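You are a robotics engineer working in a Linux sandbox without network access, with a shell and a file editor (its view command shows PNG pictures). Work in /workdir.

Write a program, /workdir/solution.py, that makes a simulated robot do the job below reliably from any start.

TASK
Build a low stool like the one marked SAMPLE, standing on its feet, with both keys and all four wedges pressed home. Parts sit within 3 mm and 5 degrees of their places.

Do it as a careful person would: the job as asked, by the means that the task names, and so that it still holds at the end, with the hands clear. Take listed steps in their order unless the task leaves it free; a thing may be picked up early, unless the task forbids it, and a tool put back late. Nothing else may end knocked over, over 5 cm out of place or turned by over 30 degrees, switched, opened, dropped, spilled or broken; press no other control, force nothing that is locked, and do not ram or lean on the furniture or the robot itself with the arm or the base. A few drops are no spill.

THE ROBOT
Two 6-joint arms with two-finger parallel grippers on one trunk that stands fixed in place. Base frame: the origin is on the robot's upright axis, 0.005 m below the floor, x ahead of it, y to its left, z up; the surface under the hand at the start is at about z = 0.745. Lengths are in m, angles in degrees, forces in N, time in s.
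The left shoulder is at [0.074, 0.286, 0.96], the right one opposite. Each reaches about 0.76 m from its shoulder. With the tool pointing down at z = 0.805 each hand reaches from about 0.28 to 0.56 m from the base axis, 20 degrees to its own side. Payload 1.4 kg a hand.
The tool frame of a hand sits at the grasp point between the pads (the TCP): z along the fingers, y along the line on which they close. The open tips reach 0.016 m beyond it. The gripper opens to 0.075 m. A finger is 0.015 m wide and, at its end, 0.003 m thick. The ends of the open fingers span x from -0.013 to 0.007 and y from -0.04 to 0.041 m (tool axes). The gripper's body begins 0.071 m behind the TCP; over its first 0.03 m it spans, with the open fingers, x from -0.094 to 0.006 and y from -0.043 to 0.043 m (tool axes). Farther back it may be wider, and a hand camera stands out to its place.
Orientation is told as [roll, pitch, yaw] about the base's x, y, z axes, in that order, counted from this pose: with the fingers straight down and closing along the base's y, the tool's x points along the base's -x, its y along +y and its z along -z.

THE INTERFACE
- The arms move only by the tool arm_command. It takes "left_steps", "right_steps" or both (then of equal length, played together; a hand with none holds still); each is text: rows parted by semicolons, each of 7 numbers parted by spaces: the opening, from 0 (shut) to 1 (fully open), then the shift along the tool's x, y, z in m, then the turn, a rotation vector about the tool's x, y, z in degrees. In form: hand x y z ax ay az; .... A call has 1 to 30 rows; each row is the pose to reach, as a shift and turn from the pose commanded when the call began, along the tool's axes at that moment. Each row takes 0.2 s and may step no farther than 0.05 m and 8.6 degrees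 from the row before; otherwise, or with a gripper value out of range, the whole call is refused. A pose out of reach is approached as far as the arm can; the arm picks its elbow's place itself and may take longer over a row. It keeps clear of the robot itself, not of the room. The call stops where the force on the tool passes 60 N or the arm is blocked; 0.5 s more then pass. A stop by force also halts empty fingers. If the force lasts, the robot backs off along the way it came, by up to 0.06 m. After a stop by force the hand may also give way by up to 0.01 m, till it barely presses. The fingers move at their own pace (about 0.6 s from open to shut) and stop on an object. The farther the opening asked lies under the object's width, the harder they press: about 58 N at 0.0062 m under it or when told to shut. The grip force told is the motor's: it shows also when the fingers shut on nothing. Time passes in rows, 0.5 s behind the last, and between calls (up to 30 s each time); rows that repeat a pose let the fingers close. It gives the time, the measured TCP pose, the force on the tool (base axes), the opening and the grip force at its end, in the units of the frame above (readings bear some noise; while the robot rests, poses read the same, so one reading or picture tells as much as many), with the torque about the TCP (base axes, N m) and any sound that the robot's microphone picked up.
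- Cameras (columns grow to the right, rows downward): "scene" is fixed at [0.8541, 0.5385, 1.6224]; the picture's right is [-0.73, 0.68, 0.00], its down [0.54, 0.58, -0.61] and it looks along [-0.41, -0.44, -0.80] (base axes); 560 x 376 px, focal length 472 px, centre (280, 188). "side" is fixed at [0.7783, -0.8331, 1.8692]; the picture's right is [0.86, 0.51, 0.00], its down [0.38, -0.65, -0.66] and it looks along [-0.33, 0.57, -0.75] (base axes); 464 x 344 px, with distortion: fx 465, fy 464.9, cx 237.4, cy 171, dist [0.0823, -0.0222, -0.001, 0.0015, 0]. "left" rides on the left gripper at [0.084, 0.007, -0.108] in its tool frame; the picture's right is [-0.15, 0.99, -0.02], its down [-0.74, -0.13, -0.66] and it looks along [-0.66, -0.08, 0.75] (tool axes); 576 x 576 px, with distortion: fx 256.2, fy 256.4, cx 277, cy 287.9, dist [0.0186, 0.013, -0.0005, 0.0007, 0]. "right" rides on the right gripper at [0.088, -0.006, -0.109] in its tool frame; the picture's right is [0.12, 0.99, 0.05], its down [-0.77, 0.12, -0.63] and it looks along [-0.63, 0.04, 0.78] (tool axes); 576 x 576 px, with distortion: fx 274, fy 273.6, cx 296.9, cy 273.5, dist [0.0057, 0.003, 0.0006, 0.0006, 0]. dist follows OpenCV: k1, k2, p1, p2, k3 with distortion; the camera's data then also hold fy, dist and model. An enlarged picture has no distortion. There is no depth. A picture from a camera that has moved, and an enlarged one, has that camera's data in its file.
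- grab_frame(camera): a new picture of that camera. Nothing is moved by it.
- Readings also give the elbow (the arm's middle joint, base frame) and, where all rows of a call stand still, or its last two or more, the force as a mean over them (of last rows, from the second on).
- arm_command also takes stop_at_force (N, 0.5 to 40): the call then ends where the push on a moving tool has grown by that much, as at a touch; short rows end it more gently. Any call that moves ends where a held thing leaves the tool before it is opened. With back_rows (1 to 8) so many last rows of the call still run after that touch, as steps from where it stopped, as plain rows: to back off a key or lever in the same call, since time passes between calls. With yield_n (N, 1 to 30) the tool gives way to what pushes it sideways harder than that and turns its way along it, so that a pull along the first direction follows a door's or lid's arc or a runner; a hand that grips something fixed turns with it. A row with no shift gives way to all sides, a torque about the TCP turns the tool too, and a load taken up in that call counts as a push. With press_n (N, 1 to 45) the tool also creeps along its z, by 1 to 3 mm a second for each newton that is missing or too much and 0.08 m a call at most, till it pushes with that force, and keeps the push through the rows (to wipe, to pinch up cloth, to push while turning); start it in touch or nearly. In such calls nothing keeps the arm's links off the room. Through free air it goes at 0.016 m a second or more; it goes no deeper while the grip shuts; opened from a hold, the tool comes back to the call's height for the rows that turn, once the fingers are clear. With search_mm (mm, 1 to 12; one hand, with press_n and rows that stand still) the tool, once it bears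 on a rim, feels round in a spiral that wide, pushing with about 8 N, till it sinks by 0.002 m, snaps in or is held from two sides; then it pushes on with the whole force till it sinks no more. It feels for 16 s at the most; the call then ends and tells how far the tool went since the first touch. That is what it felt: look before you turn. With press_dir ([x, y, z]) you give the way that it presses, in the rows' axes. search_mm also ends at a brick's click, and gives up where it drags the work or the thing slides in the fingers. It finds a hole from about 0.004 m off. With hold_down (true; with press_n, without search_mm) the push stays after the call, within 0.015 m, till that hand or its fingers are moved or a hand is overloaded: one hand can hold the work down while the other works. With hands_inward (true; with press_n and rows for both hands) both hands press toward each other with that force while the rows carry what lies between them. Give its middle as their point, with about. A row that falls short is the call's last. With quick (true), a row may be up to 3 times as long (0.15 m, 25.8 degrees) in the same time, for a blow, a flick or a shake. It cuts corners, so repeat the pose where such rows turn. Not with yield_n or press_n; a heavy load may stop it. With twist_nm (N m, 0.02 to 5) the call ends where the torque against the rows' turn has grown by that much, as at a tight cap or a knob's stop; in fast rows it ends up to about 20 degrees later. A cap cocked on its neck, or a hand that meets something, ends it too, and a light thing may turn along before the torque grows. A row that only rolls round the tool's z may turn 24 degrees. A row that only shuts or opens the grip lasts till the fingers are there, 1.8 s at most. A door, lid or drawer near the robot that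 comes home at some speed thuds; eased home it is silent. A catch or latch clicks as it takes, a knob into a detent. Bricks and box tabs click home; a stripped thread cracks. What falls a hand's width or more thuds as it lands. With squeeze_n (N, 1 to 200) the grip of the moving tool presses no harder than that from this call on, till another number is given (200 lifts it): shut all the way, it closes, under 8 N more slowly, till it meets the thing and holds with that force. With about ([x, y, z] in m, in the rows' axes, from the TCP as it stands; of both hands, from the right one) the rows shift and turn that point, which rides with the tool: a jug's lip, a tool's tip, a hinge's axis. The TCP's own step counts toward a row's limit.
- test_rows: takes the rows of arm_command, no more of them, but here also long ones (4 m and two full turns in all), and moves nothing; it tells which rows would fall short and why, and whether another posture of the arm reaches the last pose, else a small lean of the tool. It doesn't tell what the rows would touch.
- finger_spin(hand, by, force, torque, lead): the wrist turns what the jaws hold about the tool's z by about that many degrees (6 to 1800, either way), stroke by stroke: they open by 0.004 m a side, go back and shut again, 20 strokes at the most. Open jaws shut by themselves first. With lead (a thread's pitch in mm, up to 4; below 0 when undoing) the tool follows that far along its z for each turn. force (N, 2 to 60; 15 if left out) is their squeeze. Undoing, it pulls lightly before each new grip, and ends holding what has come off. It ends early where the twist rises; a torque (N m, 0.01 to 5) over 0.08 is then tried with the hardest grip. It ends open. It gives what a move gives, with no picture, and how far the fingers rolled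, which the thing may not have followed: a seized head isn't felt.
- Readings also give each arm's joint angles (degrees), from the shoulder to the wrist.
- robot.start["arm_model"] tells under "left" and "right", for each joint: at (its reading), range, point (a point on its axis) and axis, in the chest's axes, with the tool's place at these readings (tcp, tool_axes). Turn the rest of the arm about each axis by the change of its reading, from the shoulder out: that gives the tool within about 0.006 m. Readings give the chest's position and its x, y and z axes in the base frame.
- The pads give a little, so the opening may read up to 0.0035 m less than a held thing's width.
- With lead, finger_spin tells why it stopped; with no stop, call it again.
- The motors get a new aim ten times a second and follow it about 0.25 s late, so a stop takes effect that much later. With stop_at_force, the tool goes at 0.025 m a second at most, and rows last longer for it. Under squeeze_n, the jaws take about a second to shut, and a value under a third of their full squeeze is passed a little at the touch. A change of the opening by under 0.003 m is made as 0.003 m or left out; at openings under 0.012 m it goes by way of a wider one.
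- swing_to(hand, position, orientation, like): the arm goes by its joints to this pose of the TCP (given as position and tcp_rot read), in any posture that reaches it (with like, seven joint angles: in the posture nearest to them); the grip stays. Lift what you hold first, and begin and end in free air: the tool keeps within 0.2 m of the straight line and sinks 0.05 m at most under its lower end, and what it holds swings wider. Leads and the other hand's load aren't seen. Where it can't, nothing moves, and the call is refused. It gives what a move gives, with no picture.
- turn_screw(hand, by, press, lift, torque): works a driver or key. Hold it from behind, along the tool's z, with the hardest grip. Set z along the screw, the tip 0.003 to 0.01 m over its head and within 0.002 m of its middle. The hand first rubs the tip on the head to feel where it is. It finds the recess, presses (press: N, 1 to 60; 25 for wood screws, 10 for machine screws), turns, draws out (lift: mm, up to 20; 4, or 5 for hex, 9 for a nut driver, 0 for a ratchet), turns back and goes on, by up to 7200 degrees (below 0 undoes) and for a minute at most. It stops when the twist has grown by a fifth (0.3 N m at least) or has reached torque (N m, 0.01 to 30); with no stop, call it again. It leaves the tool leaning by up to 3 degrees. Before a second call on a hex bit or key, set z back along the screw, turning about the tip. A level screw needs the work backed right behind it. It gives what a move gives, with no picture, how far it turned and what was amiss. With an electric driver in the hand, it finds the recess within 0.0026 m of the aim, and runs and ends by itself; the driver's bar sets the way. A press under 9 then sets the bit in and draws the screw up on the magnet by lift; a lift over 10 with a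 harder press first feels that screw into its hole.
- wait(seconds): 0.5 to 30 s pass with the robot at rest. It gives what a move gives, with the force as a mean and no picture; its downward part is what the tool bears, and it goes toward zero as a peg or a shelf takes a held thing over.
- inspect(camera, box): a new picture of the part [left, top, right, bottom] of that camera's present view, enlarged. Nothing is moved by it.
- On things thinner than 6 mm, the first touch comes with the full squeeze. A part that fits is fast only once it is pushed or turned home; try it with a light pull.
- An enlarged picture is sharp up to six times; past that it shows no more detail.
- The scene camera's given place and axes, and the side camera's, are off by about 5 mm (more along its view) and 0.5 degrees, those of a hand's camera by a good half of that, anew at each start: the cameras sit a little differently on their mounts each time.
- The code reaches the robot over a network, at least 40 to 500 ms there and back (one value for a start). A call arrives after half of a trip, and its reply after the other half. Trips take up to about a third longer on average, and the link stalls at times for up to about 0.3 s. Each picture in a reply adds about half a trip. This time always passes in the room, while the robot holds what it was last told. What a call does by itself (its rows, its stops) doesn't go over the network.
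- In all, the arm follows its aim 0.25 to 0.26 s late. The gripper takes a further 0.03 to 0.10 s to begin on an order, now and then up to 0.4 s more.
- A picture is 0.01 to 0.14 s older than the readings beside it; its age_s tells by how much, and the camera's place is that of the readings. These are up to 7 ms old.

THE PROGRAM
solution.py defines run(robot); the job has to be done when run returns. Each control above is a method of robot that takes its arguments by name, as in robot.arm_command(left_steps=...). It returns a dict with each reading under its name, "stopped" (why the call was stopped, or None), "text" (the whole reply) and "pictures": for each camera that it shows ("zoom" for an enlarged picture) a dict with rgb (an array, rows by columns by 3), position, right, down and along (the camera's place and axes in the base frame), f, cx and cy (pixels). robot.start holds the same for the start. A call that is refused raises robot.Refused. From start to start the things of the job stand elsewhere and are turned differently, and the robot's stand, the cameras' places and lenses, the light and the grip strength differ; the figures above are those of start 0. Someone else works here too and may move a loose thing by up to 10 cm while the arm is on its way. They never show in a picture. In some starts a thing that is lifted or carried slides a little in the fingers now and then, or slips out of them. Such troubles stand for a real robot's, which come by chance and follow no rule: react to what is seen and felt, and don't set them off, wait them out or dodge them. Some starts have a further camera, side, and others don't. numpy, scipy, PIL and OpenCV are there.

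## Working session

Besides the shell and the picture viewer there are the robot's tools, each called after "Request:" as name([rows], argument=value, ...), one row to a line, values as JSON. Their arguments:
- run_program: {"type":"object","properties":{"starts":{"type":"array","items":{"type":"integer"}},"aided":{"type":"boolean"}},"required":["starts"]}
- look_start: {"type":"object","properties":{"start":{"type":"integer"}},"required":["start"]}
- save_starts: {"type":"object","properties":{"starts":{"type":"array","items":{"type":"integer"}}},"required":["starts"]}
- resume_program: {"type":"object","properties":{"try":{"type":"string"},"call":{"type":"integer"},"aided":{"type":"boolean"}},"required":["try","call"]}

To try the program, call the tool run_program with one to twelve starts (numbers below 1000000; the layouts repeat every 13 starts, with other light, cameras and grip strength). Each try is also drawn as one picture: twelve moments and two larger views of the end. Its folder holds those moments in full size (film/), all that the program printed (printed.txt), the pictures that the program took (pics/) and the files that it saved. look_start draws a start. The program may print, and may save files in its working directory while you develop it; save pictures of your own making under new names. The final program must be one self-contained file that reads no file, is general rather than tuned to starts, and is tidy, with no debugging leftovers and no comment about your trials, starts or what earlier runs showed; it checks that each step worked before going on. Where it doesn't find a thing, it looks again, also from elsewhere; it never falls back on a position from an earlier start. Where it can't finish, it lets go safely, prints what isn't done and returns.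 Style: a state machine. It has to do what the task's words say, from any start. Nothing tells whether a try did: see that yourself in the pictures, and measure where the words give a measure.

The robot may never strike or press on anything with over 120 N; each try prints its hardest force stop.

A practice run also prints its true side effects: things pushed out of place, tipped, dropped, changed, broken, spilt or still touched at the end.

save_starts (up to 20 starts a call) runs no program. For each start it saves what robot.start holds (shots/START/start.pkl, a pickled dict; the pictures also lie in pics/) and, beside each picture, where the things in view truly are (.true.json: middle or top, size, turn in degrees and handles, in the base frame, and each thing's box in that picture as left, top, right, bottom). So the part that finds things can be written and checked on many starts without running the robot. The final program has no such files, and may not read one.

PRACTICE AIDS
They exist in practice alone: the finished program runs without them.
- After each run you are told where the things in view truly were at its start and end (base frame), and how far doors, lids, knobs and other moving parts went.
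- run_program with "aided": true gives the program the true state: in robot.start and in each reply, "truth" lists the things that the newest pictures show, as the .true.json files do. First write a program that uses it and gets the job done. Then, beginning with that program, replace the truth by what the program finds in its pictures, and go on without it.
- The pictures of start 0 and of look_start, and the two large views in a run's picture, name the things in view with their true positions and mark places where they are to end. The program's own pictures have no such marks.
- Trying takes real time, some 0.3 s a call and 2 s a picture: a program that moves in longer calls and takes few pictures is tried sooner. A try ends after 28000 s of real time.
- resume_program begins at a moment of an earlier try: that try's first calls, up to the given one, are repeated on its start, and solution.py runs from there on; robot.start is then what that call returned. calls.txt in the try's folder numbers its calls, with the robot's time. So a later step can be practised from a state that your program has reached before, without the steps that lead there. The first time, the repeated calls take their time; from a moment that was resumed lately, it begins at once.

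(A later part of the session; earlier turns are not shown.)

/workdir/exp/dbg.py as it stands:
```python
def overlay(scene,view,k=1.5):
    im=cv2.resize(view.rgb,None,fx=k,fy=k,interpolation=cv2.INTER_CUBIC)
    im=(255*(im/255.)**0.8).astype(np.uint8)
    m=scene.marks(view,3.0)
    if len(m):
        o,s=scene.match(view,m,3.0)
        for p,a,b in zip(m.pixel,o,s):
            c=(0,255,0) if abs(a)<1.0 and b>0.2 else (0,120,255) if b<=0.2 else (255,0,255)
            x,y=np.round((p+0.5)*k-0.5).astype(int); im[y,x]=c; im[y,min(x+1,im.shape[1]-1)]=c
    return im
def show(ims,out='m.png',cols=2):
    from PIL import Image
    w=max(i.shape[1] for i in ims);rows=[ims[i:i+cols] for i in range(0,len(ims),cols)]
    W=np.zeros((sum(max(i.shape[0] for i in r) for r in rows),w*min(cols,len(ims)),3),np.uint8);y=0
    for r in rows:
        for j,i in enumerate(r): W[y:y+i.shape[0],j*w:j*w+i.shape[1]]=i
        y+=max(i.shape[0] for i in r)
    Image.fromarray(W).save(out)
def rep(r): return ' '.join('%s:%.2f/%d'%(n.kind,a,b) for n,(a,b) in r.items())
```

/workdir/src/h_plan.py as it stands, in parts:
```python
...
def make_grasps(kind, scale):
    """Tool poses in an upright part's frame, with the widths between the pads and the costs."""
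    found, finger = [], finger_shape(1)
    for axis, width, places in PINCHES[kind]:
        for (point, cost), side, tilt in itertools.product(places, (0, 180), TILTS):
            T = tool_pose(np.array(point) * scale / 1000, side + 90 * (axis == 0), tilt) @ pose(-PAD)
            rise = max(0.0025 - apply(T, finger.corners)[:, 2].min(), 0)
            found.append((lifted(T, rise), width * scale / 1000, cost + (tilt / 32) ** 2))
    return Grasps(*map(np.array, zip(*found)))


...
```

Request:
run_program(starts=[10,12], aided=true)

```text
start 10: the program ran to its end; ended at 112 s after 54 calls; force stops 0; side effects: none; picture: runs/038_start10/film.png
truly, at the start (base frame, m): stool stretcher middle [0.677, -0.047, 0.77], turned -178.0 degrees; stool end middle [0.603, -0.165, 0.822], turned -83.0 degrees; stool foot middle [0.488, 0.077, 0.76], turned 97.0 degrees; seat board middle [0.437, 0.258, 0.758], turned 31.0 degrees; tusk key middle [0.476, -0.21, 0.783], turned -83.0 degrees; stool end middle [0.612, -0.24, 0.822], turned -83.0 degrees; stool foot middle [0.543, 0.604, 0.76], turned 161.0 degrees; seat board middle [0.549, 0.447, 0.758], turned -156.0 degrees; tusk key middle [0.483, -0.266, 0.783], turned -83.0 degrees; tenon wedge middle [0.42, -0.172, 0.774], turned -83.0 degrees; tenon wedge middle [0.425, -0.217, 0.774], turned -83.0 degrees; tenon wedge middle [0.43, -0.262, 0.774], turned -83.0 degrees; tenon wedge middle [0.436, -0.306, 0.774], turned -83.0 degrees
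truly, at the end (base frame, m): stool stretcher middle [0.677, -0.047, 0.77], turned -178.0 degrees; stool end middle [0.603, -0.165, 0.822], turned -83.0 degrees; stool foot middle [0.488, 0.077, 0.76], turned 97.0 degrees; seat board middle [0.437, 0.258, 0.758], turned 31.0 degrees; tusk key middle [0.476, -0.21, 0.783], turned -83.0 degrees; stool end middle [0.612, -0.24, 0.822], turned -83.0 degrees; stool foot middle [0.543, 0.604, 0.76], turned 161.0 degrees; seat board middle [0.549, 0.447, 0.758], turned -156.0 degrees; tusk key middle [0.483, -0.266, 0.783], turned -83.0 degrees; tenon wedge middle [0.42, -0.172, 0.774], turned -83.0 degrees; tenon wedge middle [0.425, -0.217, 0.774], turned -83.0 degrees; tenon wedge middle [0.43, -0.262, 0.774], turned -83.0 degrees; tenon wedge middle [0.436, -0.306, 0.774], turned -83.0 degrees
!! left contact at 2.2 F [ 1.8  1.6  1.9  4.2 11.2 15.7 22.7] scale 0.941 floor 749.2 true 749.0
!! right contact at 2.0 F [ 1.5  1.   1.7  3.2 12.1 14.6 18.8] scale 0.940 floor 749.3 true 749.0

start 12: the program ran to its end; ended at 119 s after 54 calls; force stops 0; side effects: none; picture: runs/038_start12/film.png
truly, at the start (base frame, m): stool stretcher middle [0.467, -0.015, 0.752], turned -82.0 degrees; stool end middle [0.596, -0.25, 0.806], turned -93.0 degrees; stool foot middle [0.582, 0.079, 0.742], turned 60.0 degrees; seat board middle [0.536, 0.236, 0.739], turned -10.0 degrees; tusk key middle [0.464, -0.273, 0.765], turned -93.0 degrees; stool end middle [0.592, -0.328, 0.806], turned -93.0 degrees; stool foot middle [0.572, 0.483, 0.742], turned -81.0 degrees; seat board middle [0.549, 0.358, 0.739], turned -3.0 degrees; tusk key middle [0.461, -0.331, 0.765], turned -93.0 degrees; tenon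 wedge middle [0.413, -0.224, 0.756], turned -93.0 degrees; tenon wedge middle [0.411, -0.271, 0.756], turned -93.0 degrees; tenon wedge middle [0.408, -0.317, 0.756], turned -93.0 degrees; tenon wedge middle [0.406, -0.364, 0.756], turned -93.0 degrees
truly, at the end (base frame, m): stool stretcher middle [0.467, -0.015, 0.752], turned -82.0 degrees; stool end middle [0.596, -0.25, 0.806], turned -93.0 degrees; stool foot middle [0.582, 0.079, 0.742], turned 60.0 degrees; seat board middle [0.536, 0.236, 0.739], turned -10.0 degrees; tusk key middle [0.464, -0.273, 0.765], turned -93.0 degrees; stool end middle [0.592, -0.328, 0.806], turned -93.0 degrees; stool foot middle [0.572, 0.483, 0.742], turned -81.0 degrees; seat board middle [0.549, 0.358, 0.739], turned -3.0 degrees; tusk key middle [0.461, -0.331, 0.765], turned -93.0 degrees; tenon wedge middle [0.413, -0.224, 0.756], turned -93.0 degrees; tenon wedge middle [0.411, -0.271, 0.756], turned -93.0 degrees; tenon wedge middle [0.408, -0.317, 0.756], turned -93.0 degrees; tenon wedge middle [0.406, -0.364, 0.756], turned -93.0 degrees
!! left contact at 3.3 F [ 1.4  1.2  2.2  4.7 10.1 18.8 25.1] scale 0.970 floor 731.4 true 730.0
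!! right contact at 3.3 F [ 1.8  1.8  1.9  4.8 13.3 21.9 28. ] scale 0.969 floor 731.4 true 730.0
```

```bash
cd /workdir && sed -i 's/max(0.0025 - apply/max(0.0038 - apply/' src/h_plan.py; grep -i -H -E "slip|left the|leaves|thud|gone|dropped" runs/*/printed.txt runs/*/log.txt | cut -c1-200 | head -20; for s in 3 7 4 5 6; do echo == $s; grep -v "^  File\|^    [a-z~^]\|^      *[~^]" runs/034_start$s/printed.txt | cut -c1-150 | awk -v s=$s '{a[NR]=$0} /PLAN/{n++} END{print n" plans"; for(i=NR-(s==6?13:6);i<=NR;i++) print a[i]}'; done
```

```text
runs/019_start1/printed.txt:   >> stopped in row 6 (left hand): the held thing left the tool; the commanded pose is now the measured one
runs/019_start1/printed.txt:<run_path>.Setback: the arm was stopped: stopped in row 6 (left hand): the held thing left the tool; the commanded pose is now the measured one
runs/021_start0/printed.txt:   >> [69] stopped in row 5 (right hand): the held thing left the tool; the commanded pose is now the measured one
runs/021_start0/printed.txt:<run_path>.Setback: stopped in row 5 (right hand): the held thing left the tool; the commanded pose is now the measured one
runs/034_start4/printed.txt:   >> [419] stopped in row 6 (left hand): the held thing left the tool; the commanded pose is now the measured one
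runs/034_start4/printed.txt:<run_path>.Setback: stopped in row 6 (left hand): the held thing left the tool; the commanded pose is now the measured one
== 3
2 plans
  look 4 [17] L stretcher 0.94/140 e[ 0.4 -4.4  8.9] z38.0 t2   low: wedge:0.48/6
  look 5 [22] L stretcher 0.98/125 e[ 0.9 -5.   9. ] z0.0 t0   low: wedge:0.47/5 wedge:0.47/5
STATE clear_site call 22 real 95 cpu 24 scale 0.946 floor 743.2
 PLAN foot left at [0.  0.  9.8] close x tilt 16 to [335.   74.9 743.2] -90
  look 6 [24] L foot 0.02/125 e[-43.4 -23.3   4.2] z0.0 t0   low: 
Traceback (most recent call last):
<run_path>.Setback: the foot isn't where it should be
== 7
3 plans
  look 9 [33] L foot 0.91/143 e[-4.9 -0.9 -4.1] z36.0 t1   low: 
  look 10 [38] L foot 0.91/128 e[-4.5 -0.7 -4.2] z0.0 t0   low: 
STATE clear_site call 38 real 106 cpu 19 scale 0.985 floor 742.0
 PLAN foot left at [ 0.  19.7 10.6] close x tilt 40 to [ 455.9 -164.8  742. ] 22
  look 11 [40] L foot 0.05/116 e[ 28.1 -65.6  -2.8] z0.0 t0   low: 
Traceback (most recent call last):
<run_path>.Setback: the foot isn't where it should be
== 4
15 plans
STATE lay_board call 412 real 918 cpu 84 scale 0.944 floor 742.7
 PLAN board left at [0.  0.  9.8] close y tilt 16 to [472.6 124.4 869.2] -81
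  look 83 [414] L board 0.87/135 e[16.1 -6.6  0.3] z0.0 t0   low: sample:0.29/6 end:0.54/5 end:0.49/44
  look 84 [416] L board 0.95/172 e[16.3 -6.6  0.2] z0.0 t0   low: board:0.35/17 end:0.42/49
   >> [419] stopped in row 6 (left hand): the held thing left the tool; the commanded pose is now the measured one
Traceback (most recent call last):
<run_path>.Setback: stopped in row 6 (left hand): the held thing left the tool; the commanded pose is now the measured one
== 5
6 plans
  look 27 [97] R stretcher 0.94/166 e[-4.8 -1.   0.1] z0.0 t0   low: 
  look 28 [101] R stretcher 0.84/149 e[-4.4 -1.7  0.6] z41.0 t0   low: 
  look 29 [104] R stretcher 0.82/135 e[-11.1   4.2   2.7] z57.0 t1   low: board:0.39/25 board:0.13/21 foot:0.05/15 foot:0.17/134 end:0.22/9
  look 30 [106] Ls end 0.88/180 e[ 0.4 -2.8  0.1] z7.0 t1   low: stretcher:0.27/157
  look 31 [111] RLLs stretcher 0.44/412 e[-9.   3.7  4.1] z47.0 t1 | end 0.89/407 e[ 0.4 -2.9  0.2] z7.0 t1   low: foot:0.26/156
Traceback (most recent call last):
<run_path>.Setback: the stretcher isn't where it should be
== 6
7 plans
  look 41 [150] Rc end 0.93/194 e[ 7.9  3.6 -2.2] z26.0 t0 | foot 0.93/205 e[ 7.8  3.2 -1.9] z0.0 t0   low: 
  look 42 [154] R end 0.87/86 e[ 8.1  3.3 -1.8] z8.0 t0 | foot 0.78/70 e[ 9.3  3.4 -1.9] z0.0 t0   low: 
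   MOVED stretcher in end 0.92->0.98/217 [-0.3 -0.3  0.3] [1.6 0.4 0.5]
  look 43 [158] RRc end 0.91/492 e[ 7.9  2.9 -2.2] z8.0 t0 | stretcher 0.98/217 e[ 6.2  3.4 -2. ] z55.0 t0   low: end:0.47/7
  look 44 [163] RL stretcher 0.96/201 e[ 5.9  3.7 -2.2] z55.0 t0 | end 0.83/88 e[ 7.4  3.1 -1.8] z6.0 t2   low: 
   second [47.9 -1.  -0.1] [-3.5 -2.2 -1.1] [ 1.3 -0.9 -4.8]
  look 45 [167] RRc end 0.89/483 e[ 7.8  3.2 -2.5] z7.0 t1 | stretcher 0.97/213 e[ 6.7  3.6 -2.2] z55.0 t0   low: 
  look 46 [171] RL stretcher 0.96/203 e[ 5.8  2.7 -1.7] z54.0 t1 | end 0.86/87 e[ 7.7  2.4 -2. ] z5.0 t1   low: 
   second [48.6 -0.3 -0.3] [-3.  -2.7 -0.9] [ 1.5 -1.  -4.9]
  look 47 [175] RRc end 0.88/481 e[ 7.8  3.3 -2.2] z5.0 t1 | stretcher 0.97/211 e[ 6.6  3.5 -1.7] z54.0 t1   low: 
  look 48 [181] RL stretcher 0.96/201 e[ 6.3  2.7 -1.9] z54.0 t1 | end 0.80/88 e[ 7.2  2.4 -1.8] z5.0 t2   low: 
   second [47.9 -0.3  0. ] [-3.6 -2.2 -0.6] [ 1.1 -1.  -5. ]
Traceback (most recent call last):
<run_path>.Setback: the second end doesn't go over the stretcher
```

```bash
cd /workdir && ls && wc -l src/*.py exp/*.py && cat mkd.sh && cat ed.py
```

```text
D.json
__pycache__
a.pkl
all_scene.png
b.pkl
c.pkl
ed.py
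exp
fitdims.py
k0.py
looks.py
m.png
m2.png
mk.sh
mkd.sh
mkx.sh
mont.py
o1.txt
o2.txt
off.py
pics
runs
shots
solution.py
src
src_v1
start0
t1.py
t10.py
t11.py
t12.py
t13.py
t14.py
t15.py
t16.py
t17.py
t18.py
t2.py
t20.py
t21.py
t22.py
t23.py
t24.py
t25.py
t26.py
t27.py
t28.py
t3.py
t4.py
t5.py
t6.py
t7.py
t8.py
t9.py
tr.py
    90 src/a_base.py
   122 src/b_shape.py
    74 src/c_parts.py
   432 src/d_vision.py
   255 src/e_arm.py
   259 src/f_rig.py
   178 src/g_find.py
   397 src/h_plan.py
   184 src/i_skill.py
   445 src/j_job.py
    19 exp/dbg.py
    94 exp/debug.py
    26 exp/dims.py
    33 exp/e1.py
    34 exp/e10.py
    31 exp/e11.py
    19 exp/e12.py
    42 exp/e13.py
    31 exp/e2.py
    16 exp/e3.py
    28 exp/e4.py
    17 exp/e5.py
    16 exp/e6.py
    14 exp/e7.py
    34 exp/e8.py
    22 exp/e9.py
    64 exp/kin0.py
    28 exp/lab2.py
    94 exp/old_plan.py
    10 exp/patch.py
    14 exp/plot.py
   144 exp/rig0.py
    89 exp/rig1.py
    17 exp/x.py
    33 exp/x2.py
  3405 total
#!/bin/bash
# debug build; optional arg: state pickle to resume from
cd /workdir; cat src/?_*.py exp/dbg.py exp/debug.py > solution.py
if [ -n "$1" ]; then echo "RESUME='$(realpath $1)'" >> solution.py; fi
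shift; for f in "$@"; do cat $f >> solution.py; done
python3 -m py_compile solution.py
def sub(path, old, new, count=1):
    path='/workdir/src/'+path if '/' not in path else path
    s=open(path).read(); assert old in s, (path, old[:80]); open(path,'w').write(s.replace(old,new,count))
def cut(path, start, stop, new):
    """replace from start up to (not including) stop"""
    path='/workdir/src/'+path if '/' not in path else path
    s=open(path).read(); a=s.index(start); b=s.index(stop,a) if stop else len(s)
    open(path,'w').write(s[:a]+new+s[b:])
```

```bash
cd /workdir && cat src/a_base.py src/b_shape.py src/c_parts.py
```

```text
import collections
import itertools
import math

import cv2
import numpy as np
from scipy.spatial import ConvexHull
from scipy.spatial.transform import Rotation

# ----------------------------------------------------------------------------
# Poses (4 x 4 matrices) and arm kinematics
# ----------------------------------------------------------------------------

HANDS = ("left", "right")
X, Y, Z = np.eye(3)
DOWN = np.diag([-1.0, 1.0, -1.0])


def rot(axis, degrees):
    return Rotation.from_rotvec(np.radians(degrees) * np.asarray(axis, float)).as_matrix()


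def pose(p=(0, 0, 0), R=None):
    T = np.eye(4)
    T[:3, 3] = p
    if R is not None:
        T[:3, :3] = R
    return T


HALF_TURN = pose(R=rot(Z, 180))


def flat_pose(x, y, z, yaw):
    return pose((x, y, z), rot(Z, yaw))


def inv(T):
    return pose(-T[:3, :3].T @ T[:3, 3], T[:3, :3].T)


def apply(T, points):
    return np.asarray(points, float) @ T[:3, :3].T + T[:3, 3]


def shifted(T, shift):
    return pose(T[:3, 3] + shift, T[:3, :3])


def lifted(T, height):
    """A pose, or a stack of them, raised by a height."""
    return pose(height * Z) @ T


def rotvec(R):
    return Rotation.from_matrix(R[:3, :3]).as_rotvec()


def turned(vector):
    return Rotation.from_rotvec(vector).as_matrix()


def angle_between(A, B):
    cosine = (np.trace(A[:3, :3].T @ B[:3, :3]) - 1) / 2
    return math.degrees(math.acos(min(1.0, max(-1.0, cosine))))


def distance(A, B):
    return float(np.linalg.norm(A[:3, 3] - B[:3, 3]))


def yaw_of(T):
    return math.degrees(math.atan2(T[1, 0] - T[0, 1], T[0, 0] + T[1, 1]))


def tilt_of(T):
    return math.degrees(math.acos(min(1.0, max(-1.0, T[2, 2]))))


def wrap(degrees, period=360.0):
    return (degrees + period / 2) % period - period / 2


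def unit(v):
    return np.asarray(v, float) / max(np.linalg.norm(v), 1e-12)


def blend(A, B, t):
    R = A[:3, :3] @ turned(t * rotvec(A[:3, :3].T @ B[:3, :3]))
    return pose((1 - t) * A[:3, 3] + t * B[:3, 3], R)


# ----------------------------------------------------------------------------
# Solids made of convex pieces
# ----------------------------------------------------------------------------


def box(x0, x1, y0, y1, z0, z1):
    return np.array(list(itertools.product((x0, x1), (y0, y1), (z0, z1))), float)


def loft(*levels):
    """A convex piece through rectangles, each given as (x0, x1, y0, y1, z)."""
    return np.array([(x, y, z) for x0, x1, y0, y1, z in levels for x in (x0, x1) for y in (y0, y1)], float)


def mirrored(pieces, axis):
    return pieces + [piece * (1 - 2 * axis) for piece in pieces]


class Shape:
    """A solid given in millimetres, kept in metres, with its planes and its creases."""

    def __init__(self, pieces, spacing=0.005, creases=True):
        self.pieces = [np.asarray(piece, float) / 1000 for piece in pieces]
        self.corners = corners = np.vstack(self.pieces)
        self.low, self.high = corners.min(0), corners.max(0)
        self.middle = (self.low + self.high) / 2
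        self.radius = float(np.linalg.norm(corners - self.middle, axis=1).max())
        faces = [self._faces(piece) for piece in self.pieces]
        most = max(len(planes) for planes in faces)
        self.planes = np.array([np.vstack([planes] + [planes[-1:]] * (most - len(planes))) for planes in faces])
        borders = [border for piece, planes in zip(self.pieces, faces) for border in self._borders(piece, planes)]
        self.edges = np.array(self._creases(borders) if creases else [border[:2] for border in borders])
        points = [np.linspace(a, b, int(np.linalg.norm(b - a) / spacing) + 2) for a, b in self.edges]
        self.points = np.unique(np.vstack(points).round(4), axis=0)

    @staticmethod
    def _faces(piece):
        equations = ConvexHull(piece).equations
        return equations[np.unique(equations.round(6) + 0.0, axis=0, return_index=True)[1]]

    def gap(self, points):
        """Roughly how far points lie outside the solid; negative inside."""
        return (np.tensordot(points, self.planes[..., :3], (-1, -1)) + self.planes[..., 3]).max(-1).min(-1)

    @staticmethod
    def _borders(piece, planes):
        """The edges of a convex piece, each with the normal of one face beside it."""
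        on = np.abs(piece @ planes[:, :3].T + planes[:, 3]) < 1e-7
        for i, j in itertools.combinations(range(len(piece)), 2):
            if np.linalg.norm(piece[j] - piece[i]) >= 0.002 and np.sum(on[i] & on[j]) >= 2:
                yield piece[i], piece[j], planes[on[i] & on[j]][0, :3]

    def _creases(self, borders):
        """Those stretches of the pieces' edges where the whole solid's surface bends."""
        creases, taken = [], np.zeros((0, 3))
        ring = np.radians(np.arange(0, 360, 10) + 3.0)
        for start, end, u in borders:
            along = end - start
            length = np.linalg.norm(along)
            count = int(length / 0.001) + 1
            points = start + np.outer((np.arange(count) + 0.5) / count, along)
            probes = 1e-4 * (np.outer(np.cos(ring), u) + np.outer(np.sin(ring), np.cross(along / length, u)))
            solid = np.sum(self.gap(points[:, None] + probes) < 0, axis=1)
            keep = (solid != len(ring) // 2) & (solid < len(ring))
            if len(taken):
                keep &= np.linalg.norm(points[:, None] - taken, axis=2).min(1) > 0.00052
            for a, b in np.flatnonzero(np.diff(np.r_[0, keep, 0])).reshape(-1, 2):
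                if (b - a) * length / count >= 0.002:
                    creases.append((start + along * a / count, start + along * b / count))
                    taken = np.vstack([taken, points[a:b]])
        return creases

    def cast(self, origin, rays):
        """For rays from one origin: the multiple of each that meets the solid, and the normal there."""
        slope = np.tensordot(rays, self.planes[..., :3], (-1, -1))
        slope[np.abs(slope) < 1e-12] = 1e-12
        t = -(self.planes[..., :3] @ origin + self.planes[..., 3]) / slope
        entries = np.where(slope < 0, t, -np.inf)
        enter, leave = entries.max(-1), np.where(slope > 0, t, np.inf).min(-1)
        enter[(enter >= leave) | (enter <= 0)] = np.inf
        rows, piece = np.arange(len(rays)), enter.argmin(1)
        return enter[rows, piece], self.planes[piece, entries[rows, piece].argmax(-1), :3]


Solid = collections.namedtuple("Solid", "shape size T")


def least_gaps(points, poses, shape, size, limit):
    """For each pose, how near the points come to a shape when that pose carries them into its frame."""
    moved = (points @ poses[:, :3, :3].transpose(0, 2, 1) + poses[:, None, :3, 3]) / size
    rough = np.maximum(shape.low - moved, moved - shape.high).max(-1)
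    which, point = np.nonzero(rough * size < limit)
    result = np.full(len(poses), limit)
    if len(which):
        np.minimum.at(result, which, size * np.maximum(shape.gap(moved[which, point]), rough[which, point]))
    return result


def clearances(mover, obstacles, limit):
    """For a solid with a stack of poses, the gap to the nearest obstacle at each pose, up to a limit."""
    shape, size, poses = mover
    result = np.full(len(poses), float(limit))
    centres = poses[:, :3, :3] @ (shape.middle * size) + poses[:, :3, 3]
    for other, other_size, T in obstacles:
        local = (centres - T[:3, 3]) @ T[:3, :3]
        outside = np.maximum(np.maximum(other.low * other_size - local, local - other.high * other_size), 0)
        near = np.flatnonzero(np.sum(outside ** 2, axis=1) < (shape.radius * size + limit) ** 2)
        if len(near):
            relative = inv(T) @ poses[near]
            result[near] = np.minimum.reduce([
                result[near],
                least_gaps(shape.points * size, relative, other, other_size, limit),
                least_gaps(other.points * other_size, np.linalg.inv(relative), shape, size, limit)])
    return result


def heights(mover):
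    """The lowest point of a solid at each of its poses."""
    shape, size, poses = mover
    return (poses[:, 2, :3] @ shape.corners.T * size).min(1) + poses[:, 2, 3]


# ----------------------------------------------------------------------------
# The stool's parts, the racks and the robot, in millimetres at scale 1.
# In the stool's frame x runs along the stretcher, y across and z up from the bench.
# ----------------------------------------------------------------------------


def make_part_shapes():
    def prong(side):
        levels = ((10, 0.4, 15, 114), (10, 2.4, 15, 127.2), (8, 2.83, 13, 130))
        return loft(*[(-x, x, 34 + side * inner, 34 + side * outer, z) for x, inner, outer, z in levels])

    toe = np.vstack([box(-21, 21, 35.4, 66, 0, 24), box(-21, 21, 82, 82, 0, 12)[:4], [(21, 82, 0), (21, 82, 12)]])
    nose = np.vstack([box(119, 137, -12, 12, 7, 37), [(141, y, z) for y in (-9.2, 9.2) for z in (9.8, 34.2)]])
    stub = loft((-8, 8, -33, 33, -18), (-10, 10, -35, 35, -15), (-10, 10, -35, 35, 0))
    pieces = {
        "foot": mirrored([np.unique(toe, axis=0)], Y) + mirrored([box(10.4, 21, -35.4, 35.4, 0, 24)], X)
        + [box(-10.4, 10.4, -35.4, 35.4, 0, 5)],
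        "end": mirrored([box(-10, 10, 12.4, 63, 0, 110), box(-10, 10, 19, 49, 110, 114), prong(1), prong(-1)], Y)
        + [box(-10, 10, -12.4, 12.4, 0, 38.6), box(-10, 10, -12.4, 12.4, 69.4, 110), stub],
        "stretcher": [box(-85, 85, -12, 12, 0, 44)]
        + mirrored([box(85, 103, -12, 12, 7, 37), nose] + mirrored([box(103, 119, 5.4, 12, 7, 37)], Y), X),
        "board": [box(-84.6, 84.6, -28, 28, 0, 18)]
        + mirrored([box(105.4, 140, -28, 28, 0, 18)] + mirrored([box(84.6, 105.4, 15.4, 28, 0, 18)], Y), X),
        "key": [loft((-4.75, 4.75, -5, 5, 0), (-8.75, 8.75, -5, 5, 64))],
        "wedge": [loft((-9.5, 9.5, -0.65, 0.65, 0), (-9.5, 9.5, -3.63, 3.63, 36))],
        "end rack": [box(-65, 65, -52, 52, 0, 22)],
        "key rack": [box(-95, 95, -47.5, 47.5, 0, 22)],
        "racked ends": mirrored([box(30, 50, -63, 63, 0, 140)], X),
    }
    trestle = [np.vstack(mirrored([toe], Y)) + (95, 0, 0), box(85, 105, -63, 63, 24, 134), box(105, 141, -12, 12, 63, 93),
               loft((105, 114.5, -5, 5, 57), (105, 122.5, -5, 5, 121))]
    seat = [box(-140, 140, 6, 62, 134, 152)] + mirrored([box(85, 105, 19, 49, 152, 154), box(85.5, 104.5, 31, 37, 154, 172)], X)
    pieces["sample"] = mirrored(trestle, X) + mirrored(seat, Y) + [box(-85, 85, -12, 12, 56, 100)]
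    return {kind: Shape(solid) for kind, solid in pieces.items()}


SHAPES = make_part_shapes()


def drum(x, radius, z0, z1):
    ring = np.radians(np.arange(22.5, 360, 45))
    return np.array([(x + radius * math.cos(a), radius * math.sin(a), z) for a in ring for z in (z0, z1)])


def finger_shape(side):
    """One finger in tool axes, with its pad at y = 0."""
    levels = [(-4, 0, 2.2, 16), (-25, 0, 6.5, -9), (-44, 0.7, 14, -27), (-64, 1.3, 19.5, -40),
              (-95, 2, 25, -52), (-95, 2, 25, -70)]
    rings = [(back, 7, side * inner, side * outer, z) for back, inner, outer, z in levels]
    return Shape([loft(a, b) for a, b in zip(rings, rings[1:])], 0.005, creases=False)


def palm_shape(mount):
    """The gripper's body with its camera on a stalk, in tool axes."""
    lens = apply(pose(mount[:3, 3] * 1000, mount[:3, :3]), box(-11, 11, -11, 11, -21, 4))
    _, y, z = lens.mean(0)
    stalk = box(-16, lens[:, 0].mean() - 8, min(y, 0) - 5, max(y, 0) + 5, z - 7, z + 3)
    return Shape([box(-95, 7, -43, 43, -88, -61), box(-94, -70, -18, 18, -107, -88), drum(-44, 32, -198, -88),
                  lens, stalk], 0.01, creases=False)


def link_shapes():
    """Upper arm, forearm and wrist, each in the frame of the joint that drives it."""
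    return [Shape(pieces, 0.02, creases=False) for pieces in (
        [box(-40, 40, -45, 45, -40, 300)],
        [box(-92, 36, -42, 42, -38, 70), box(-92, -28, -36, 36, 70, 278)],
        [box(-34, 34, -36, 36, -32, 45), box(-98, -30, -32, 32, 20, 110)])]


def trunk_shape():
    return Shape([box(-110, 160, -450, 450, 815, 900), box(-80, 80, -80, 80, 0, 815), box(-90, 20, -50, 50, 900, 1500)]
                 + mirrored([box(10, 110, 250, 350, 900, 1000)], Y), 0.03, creases=False)
```

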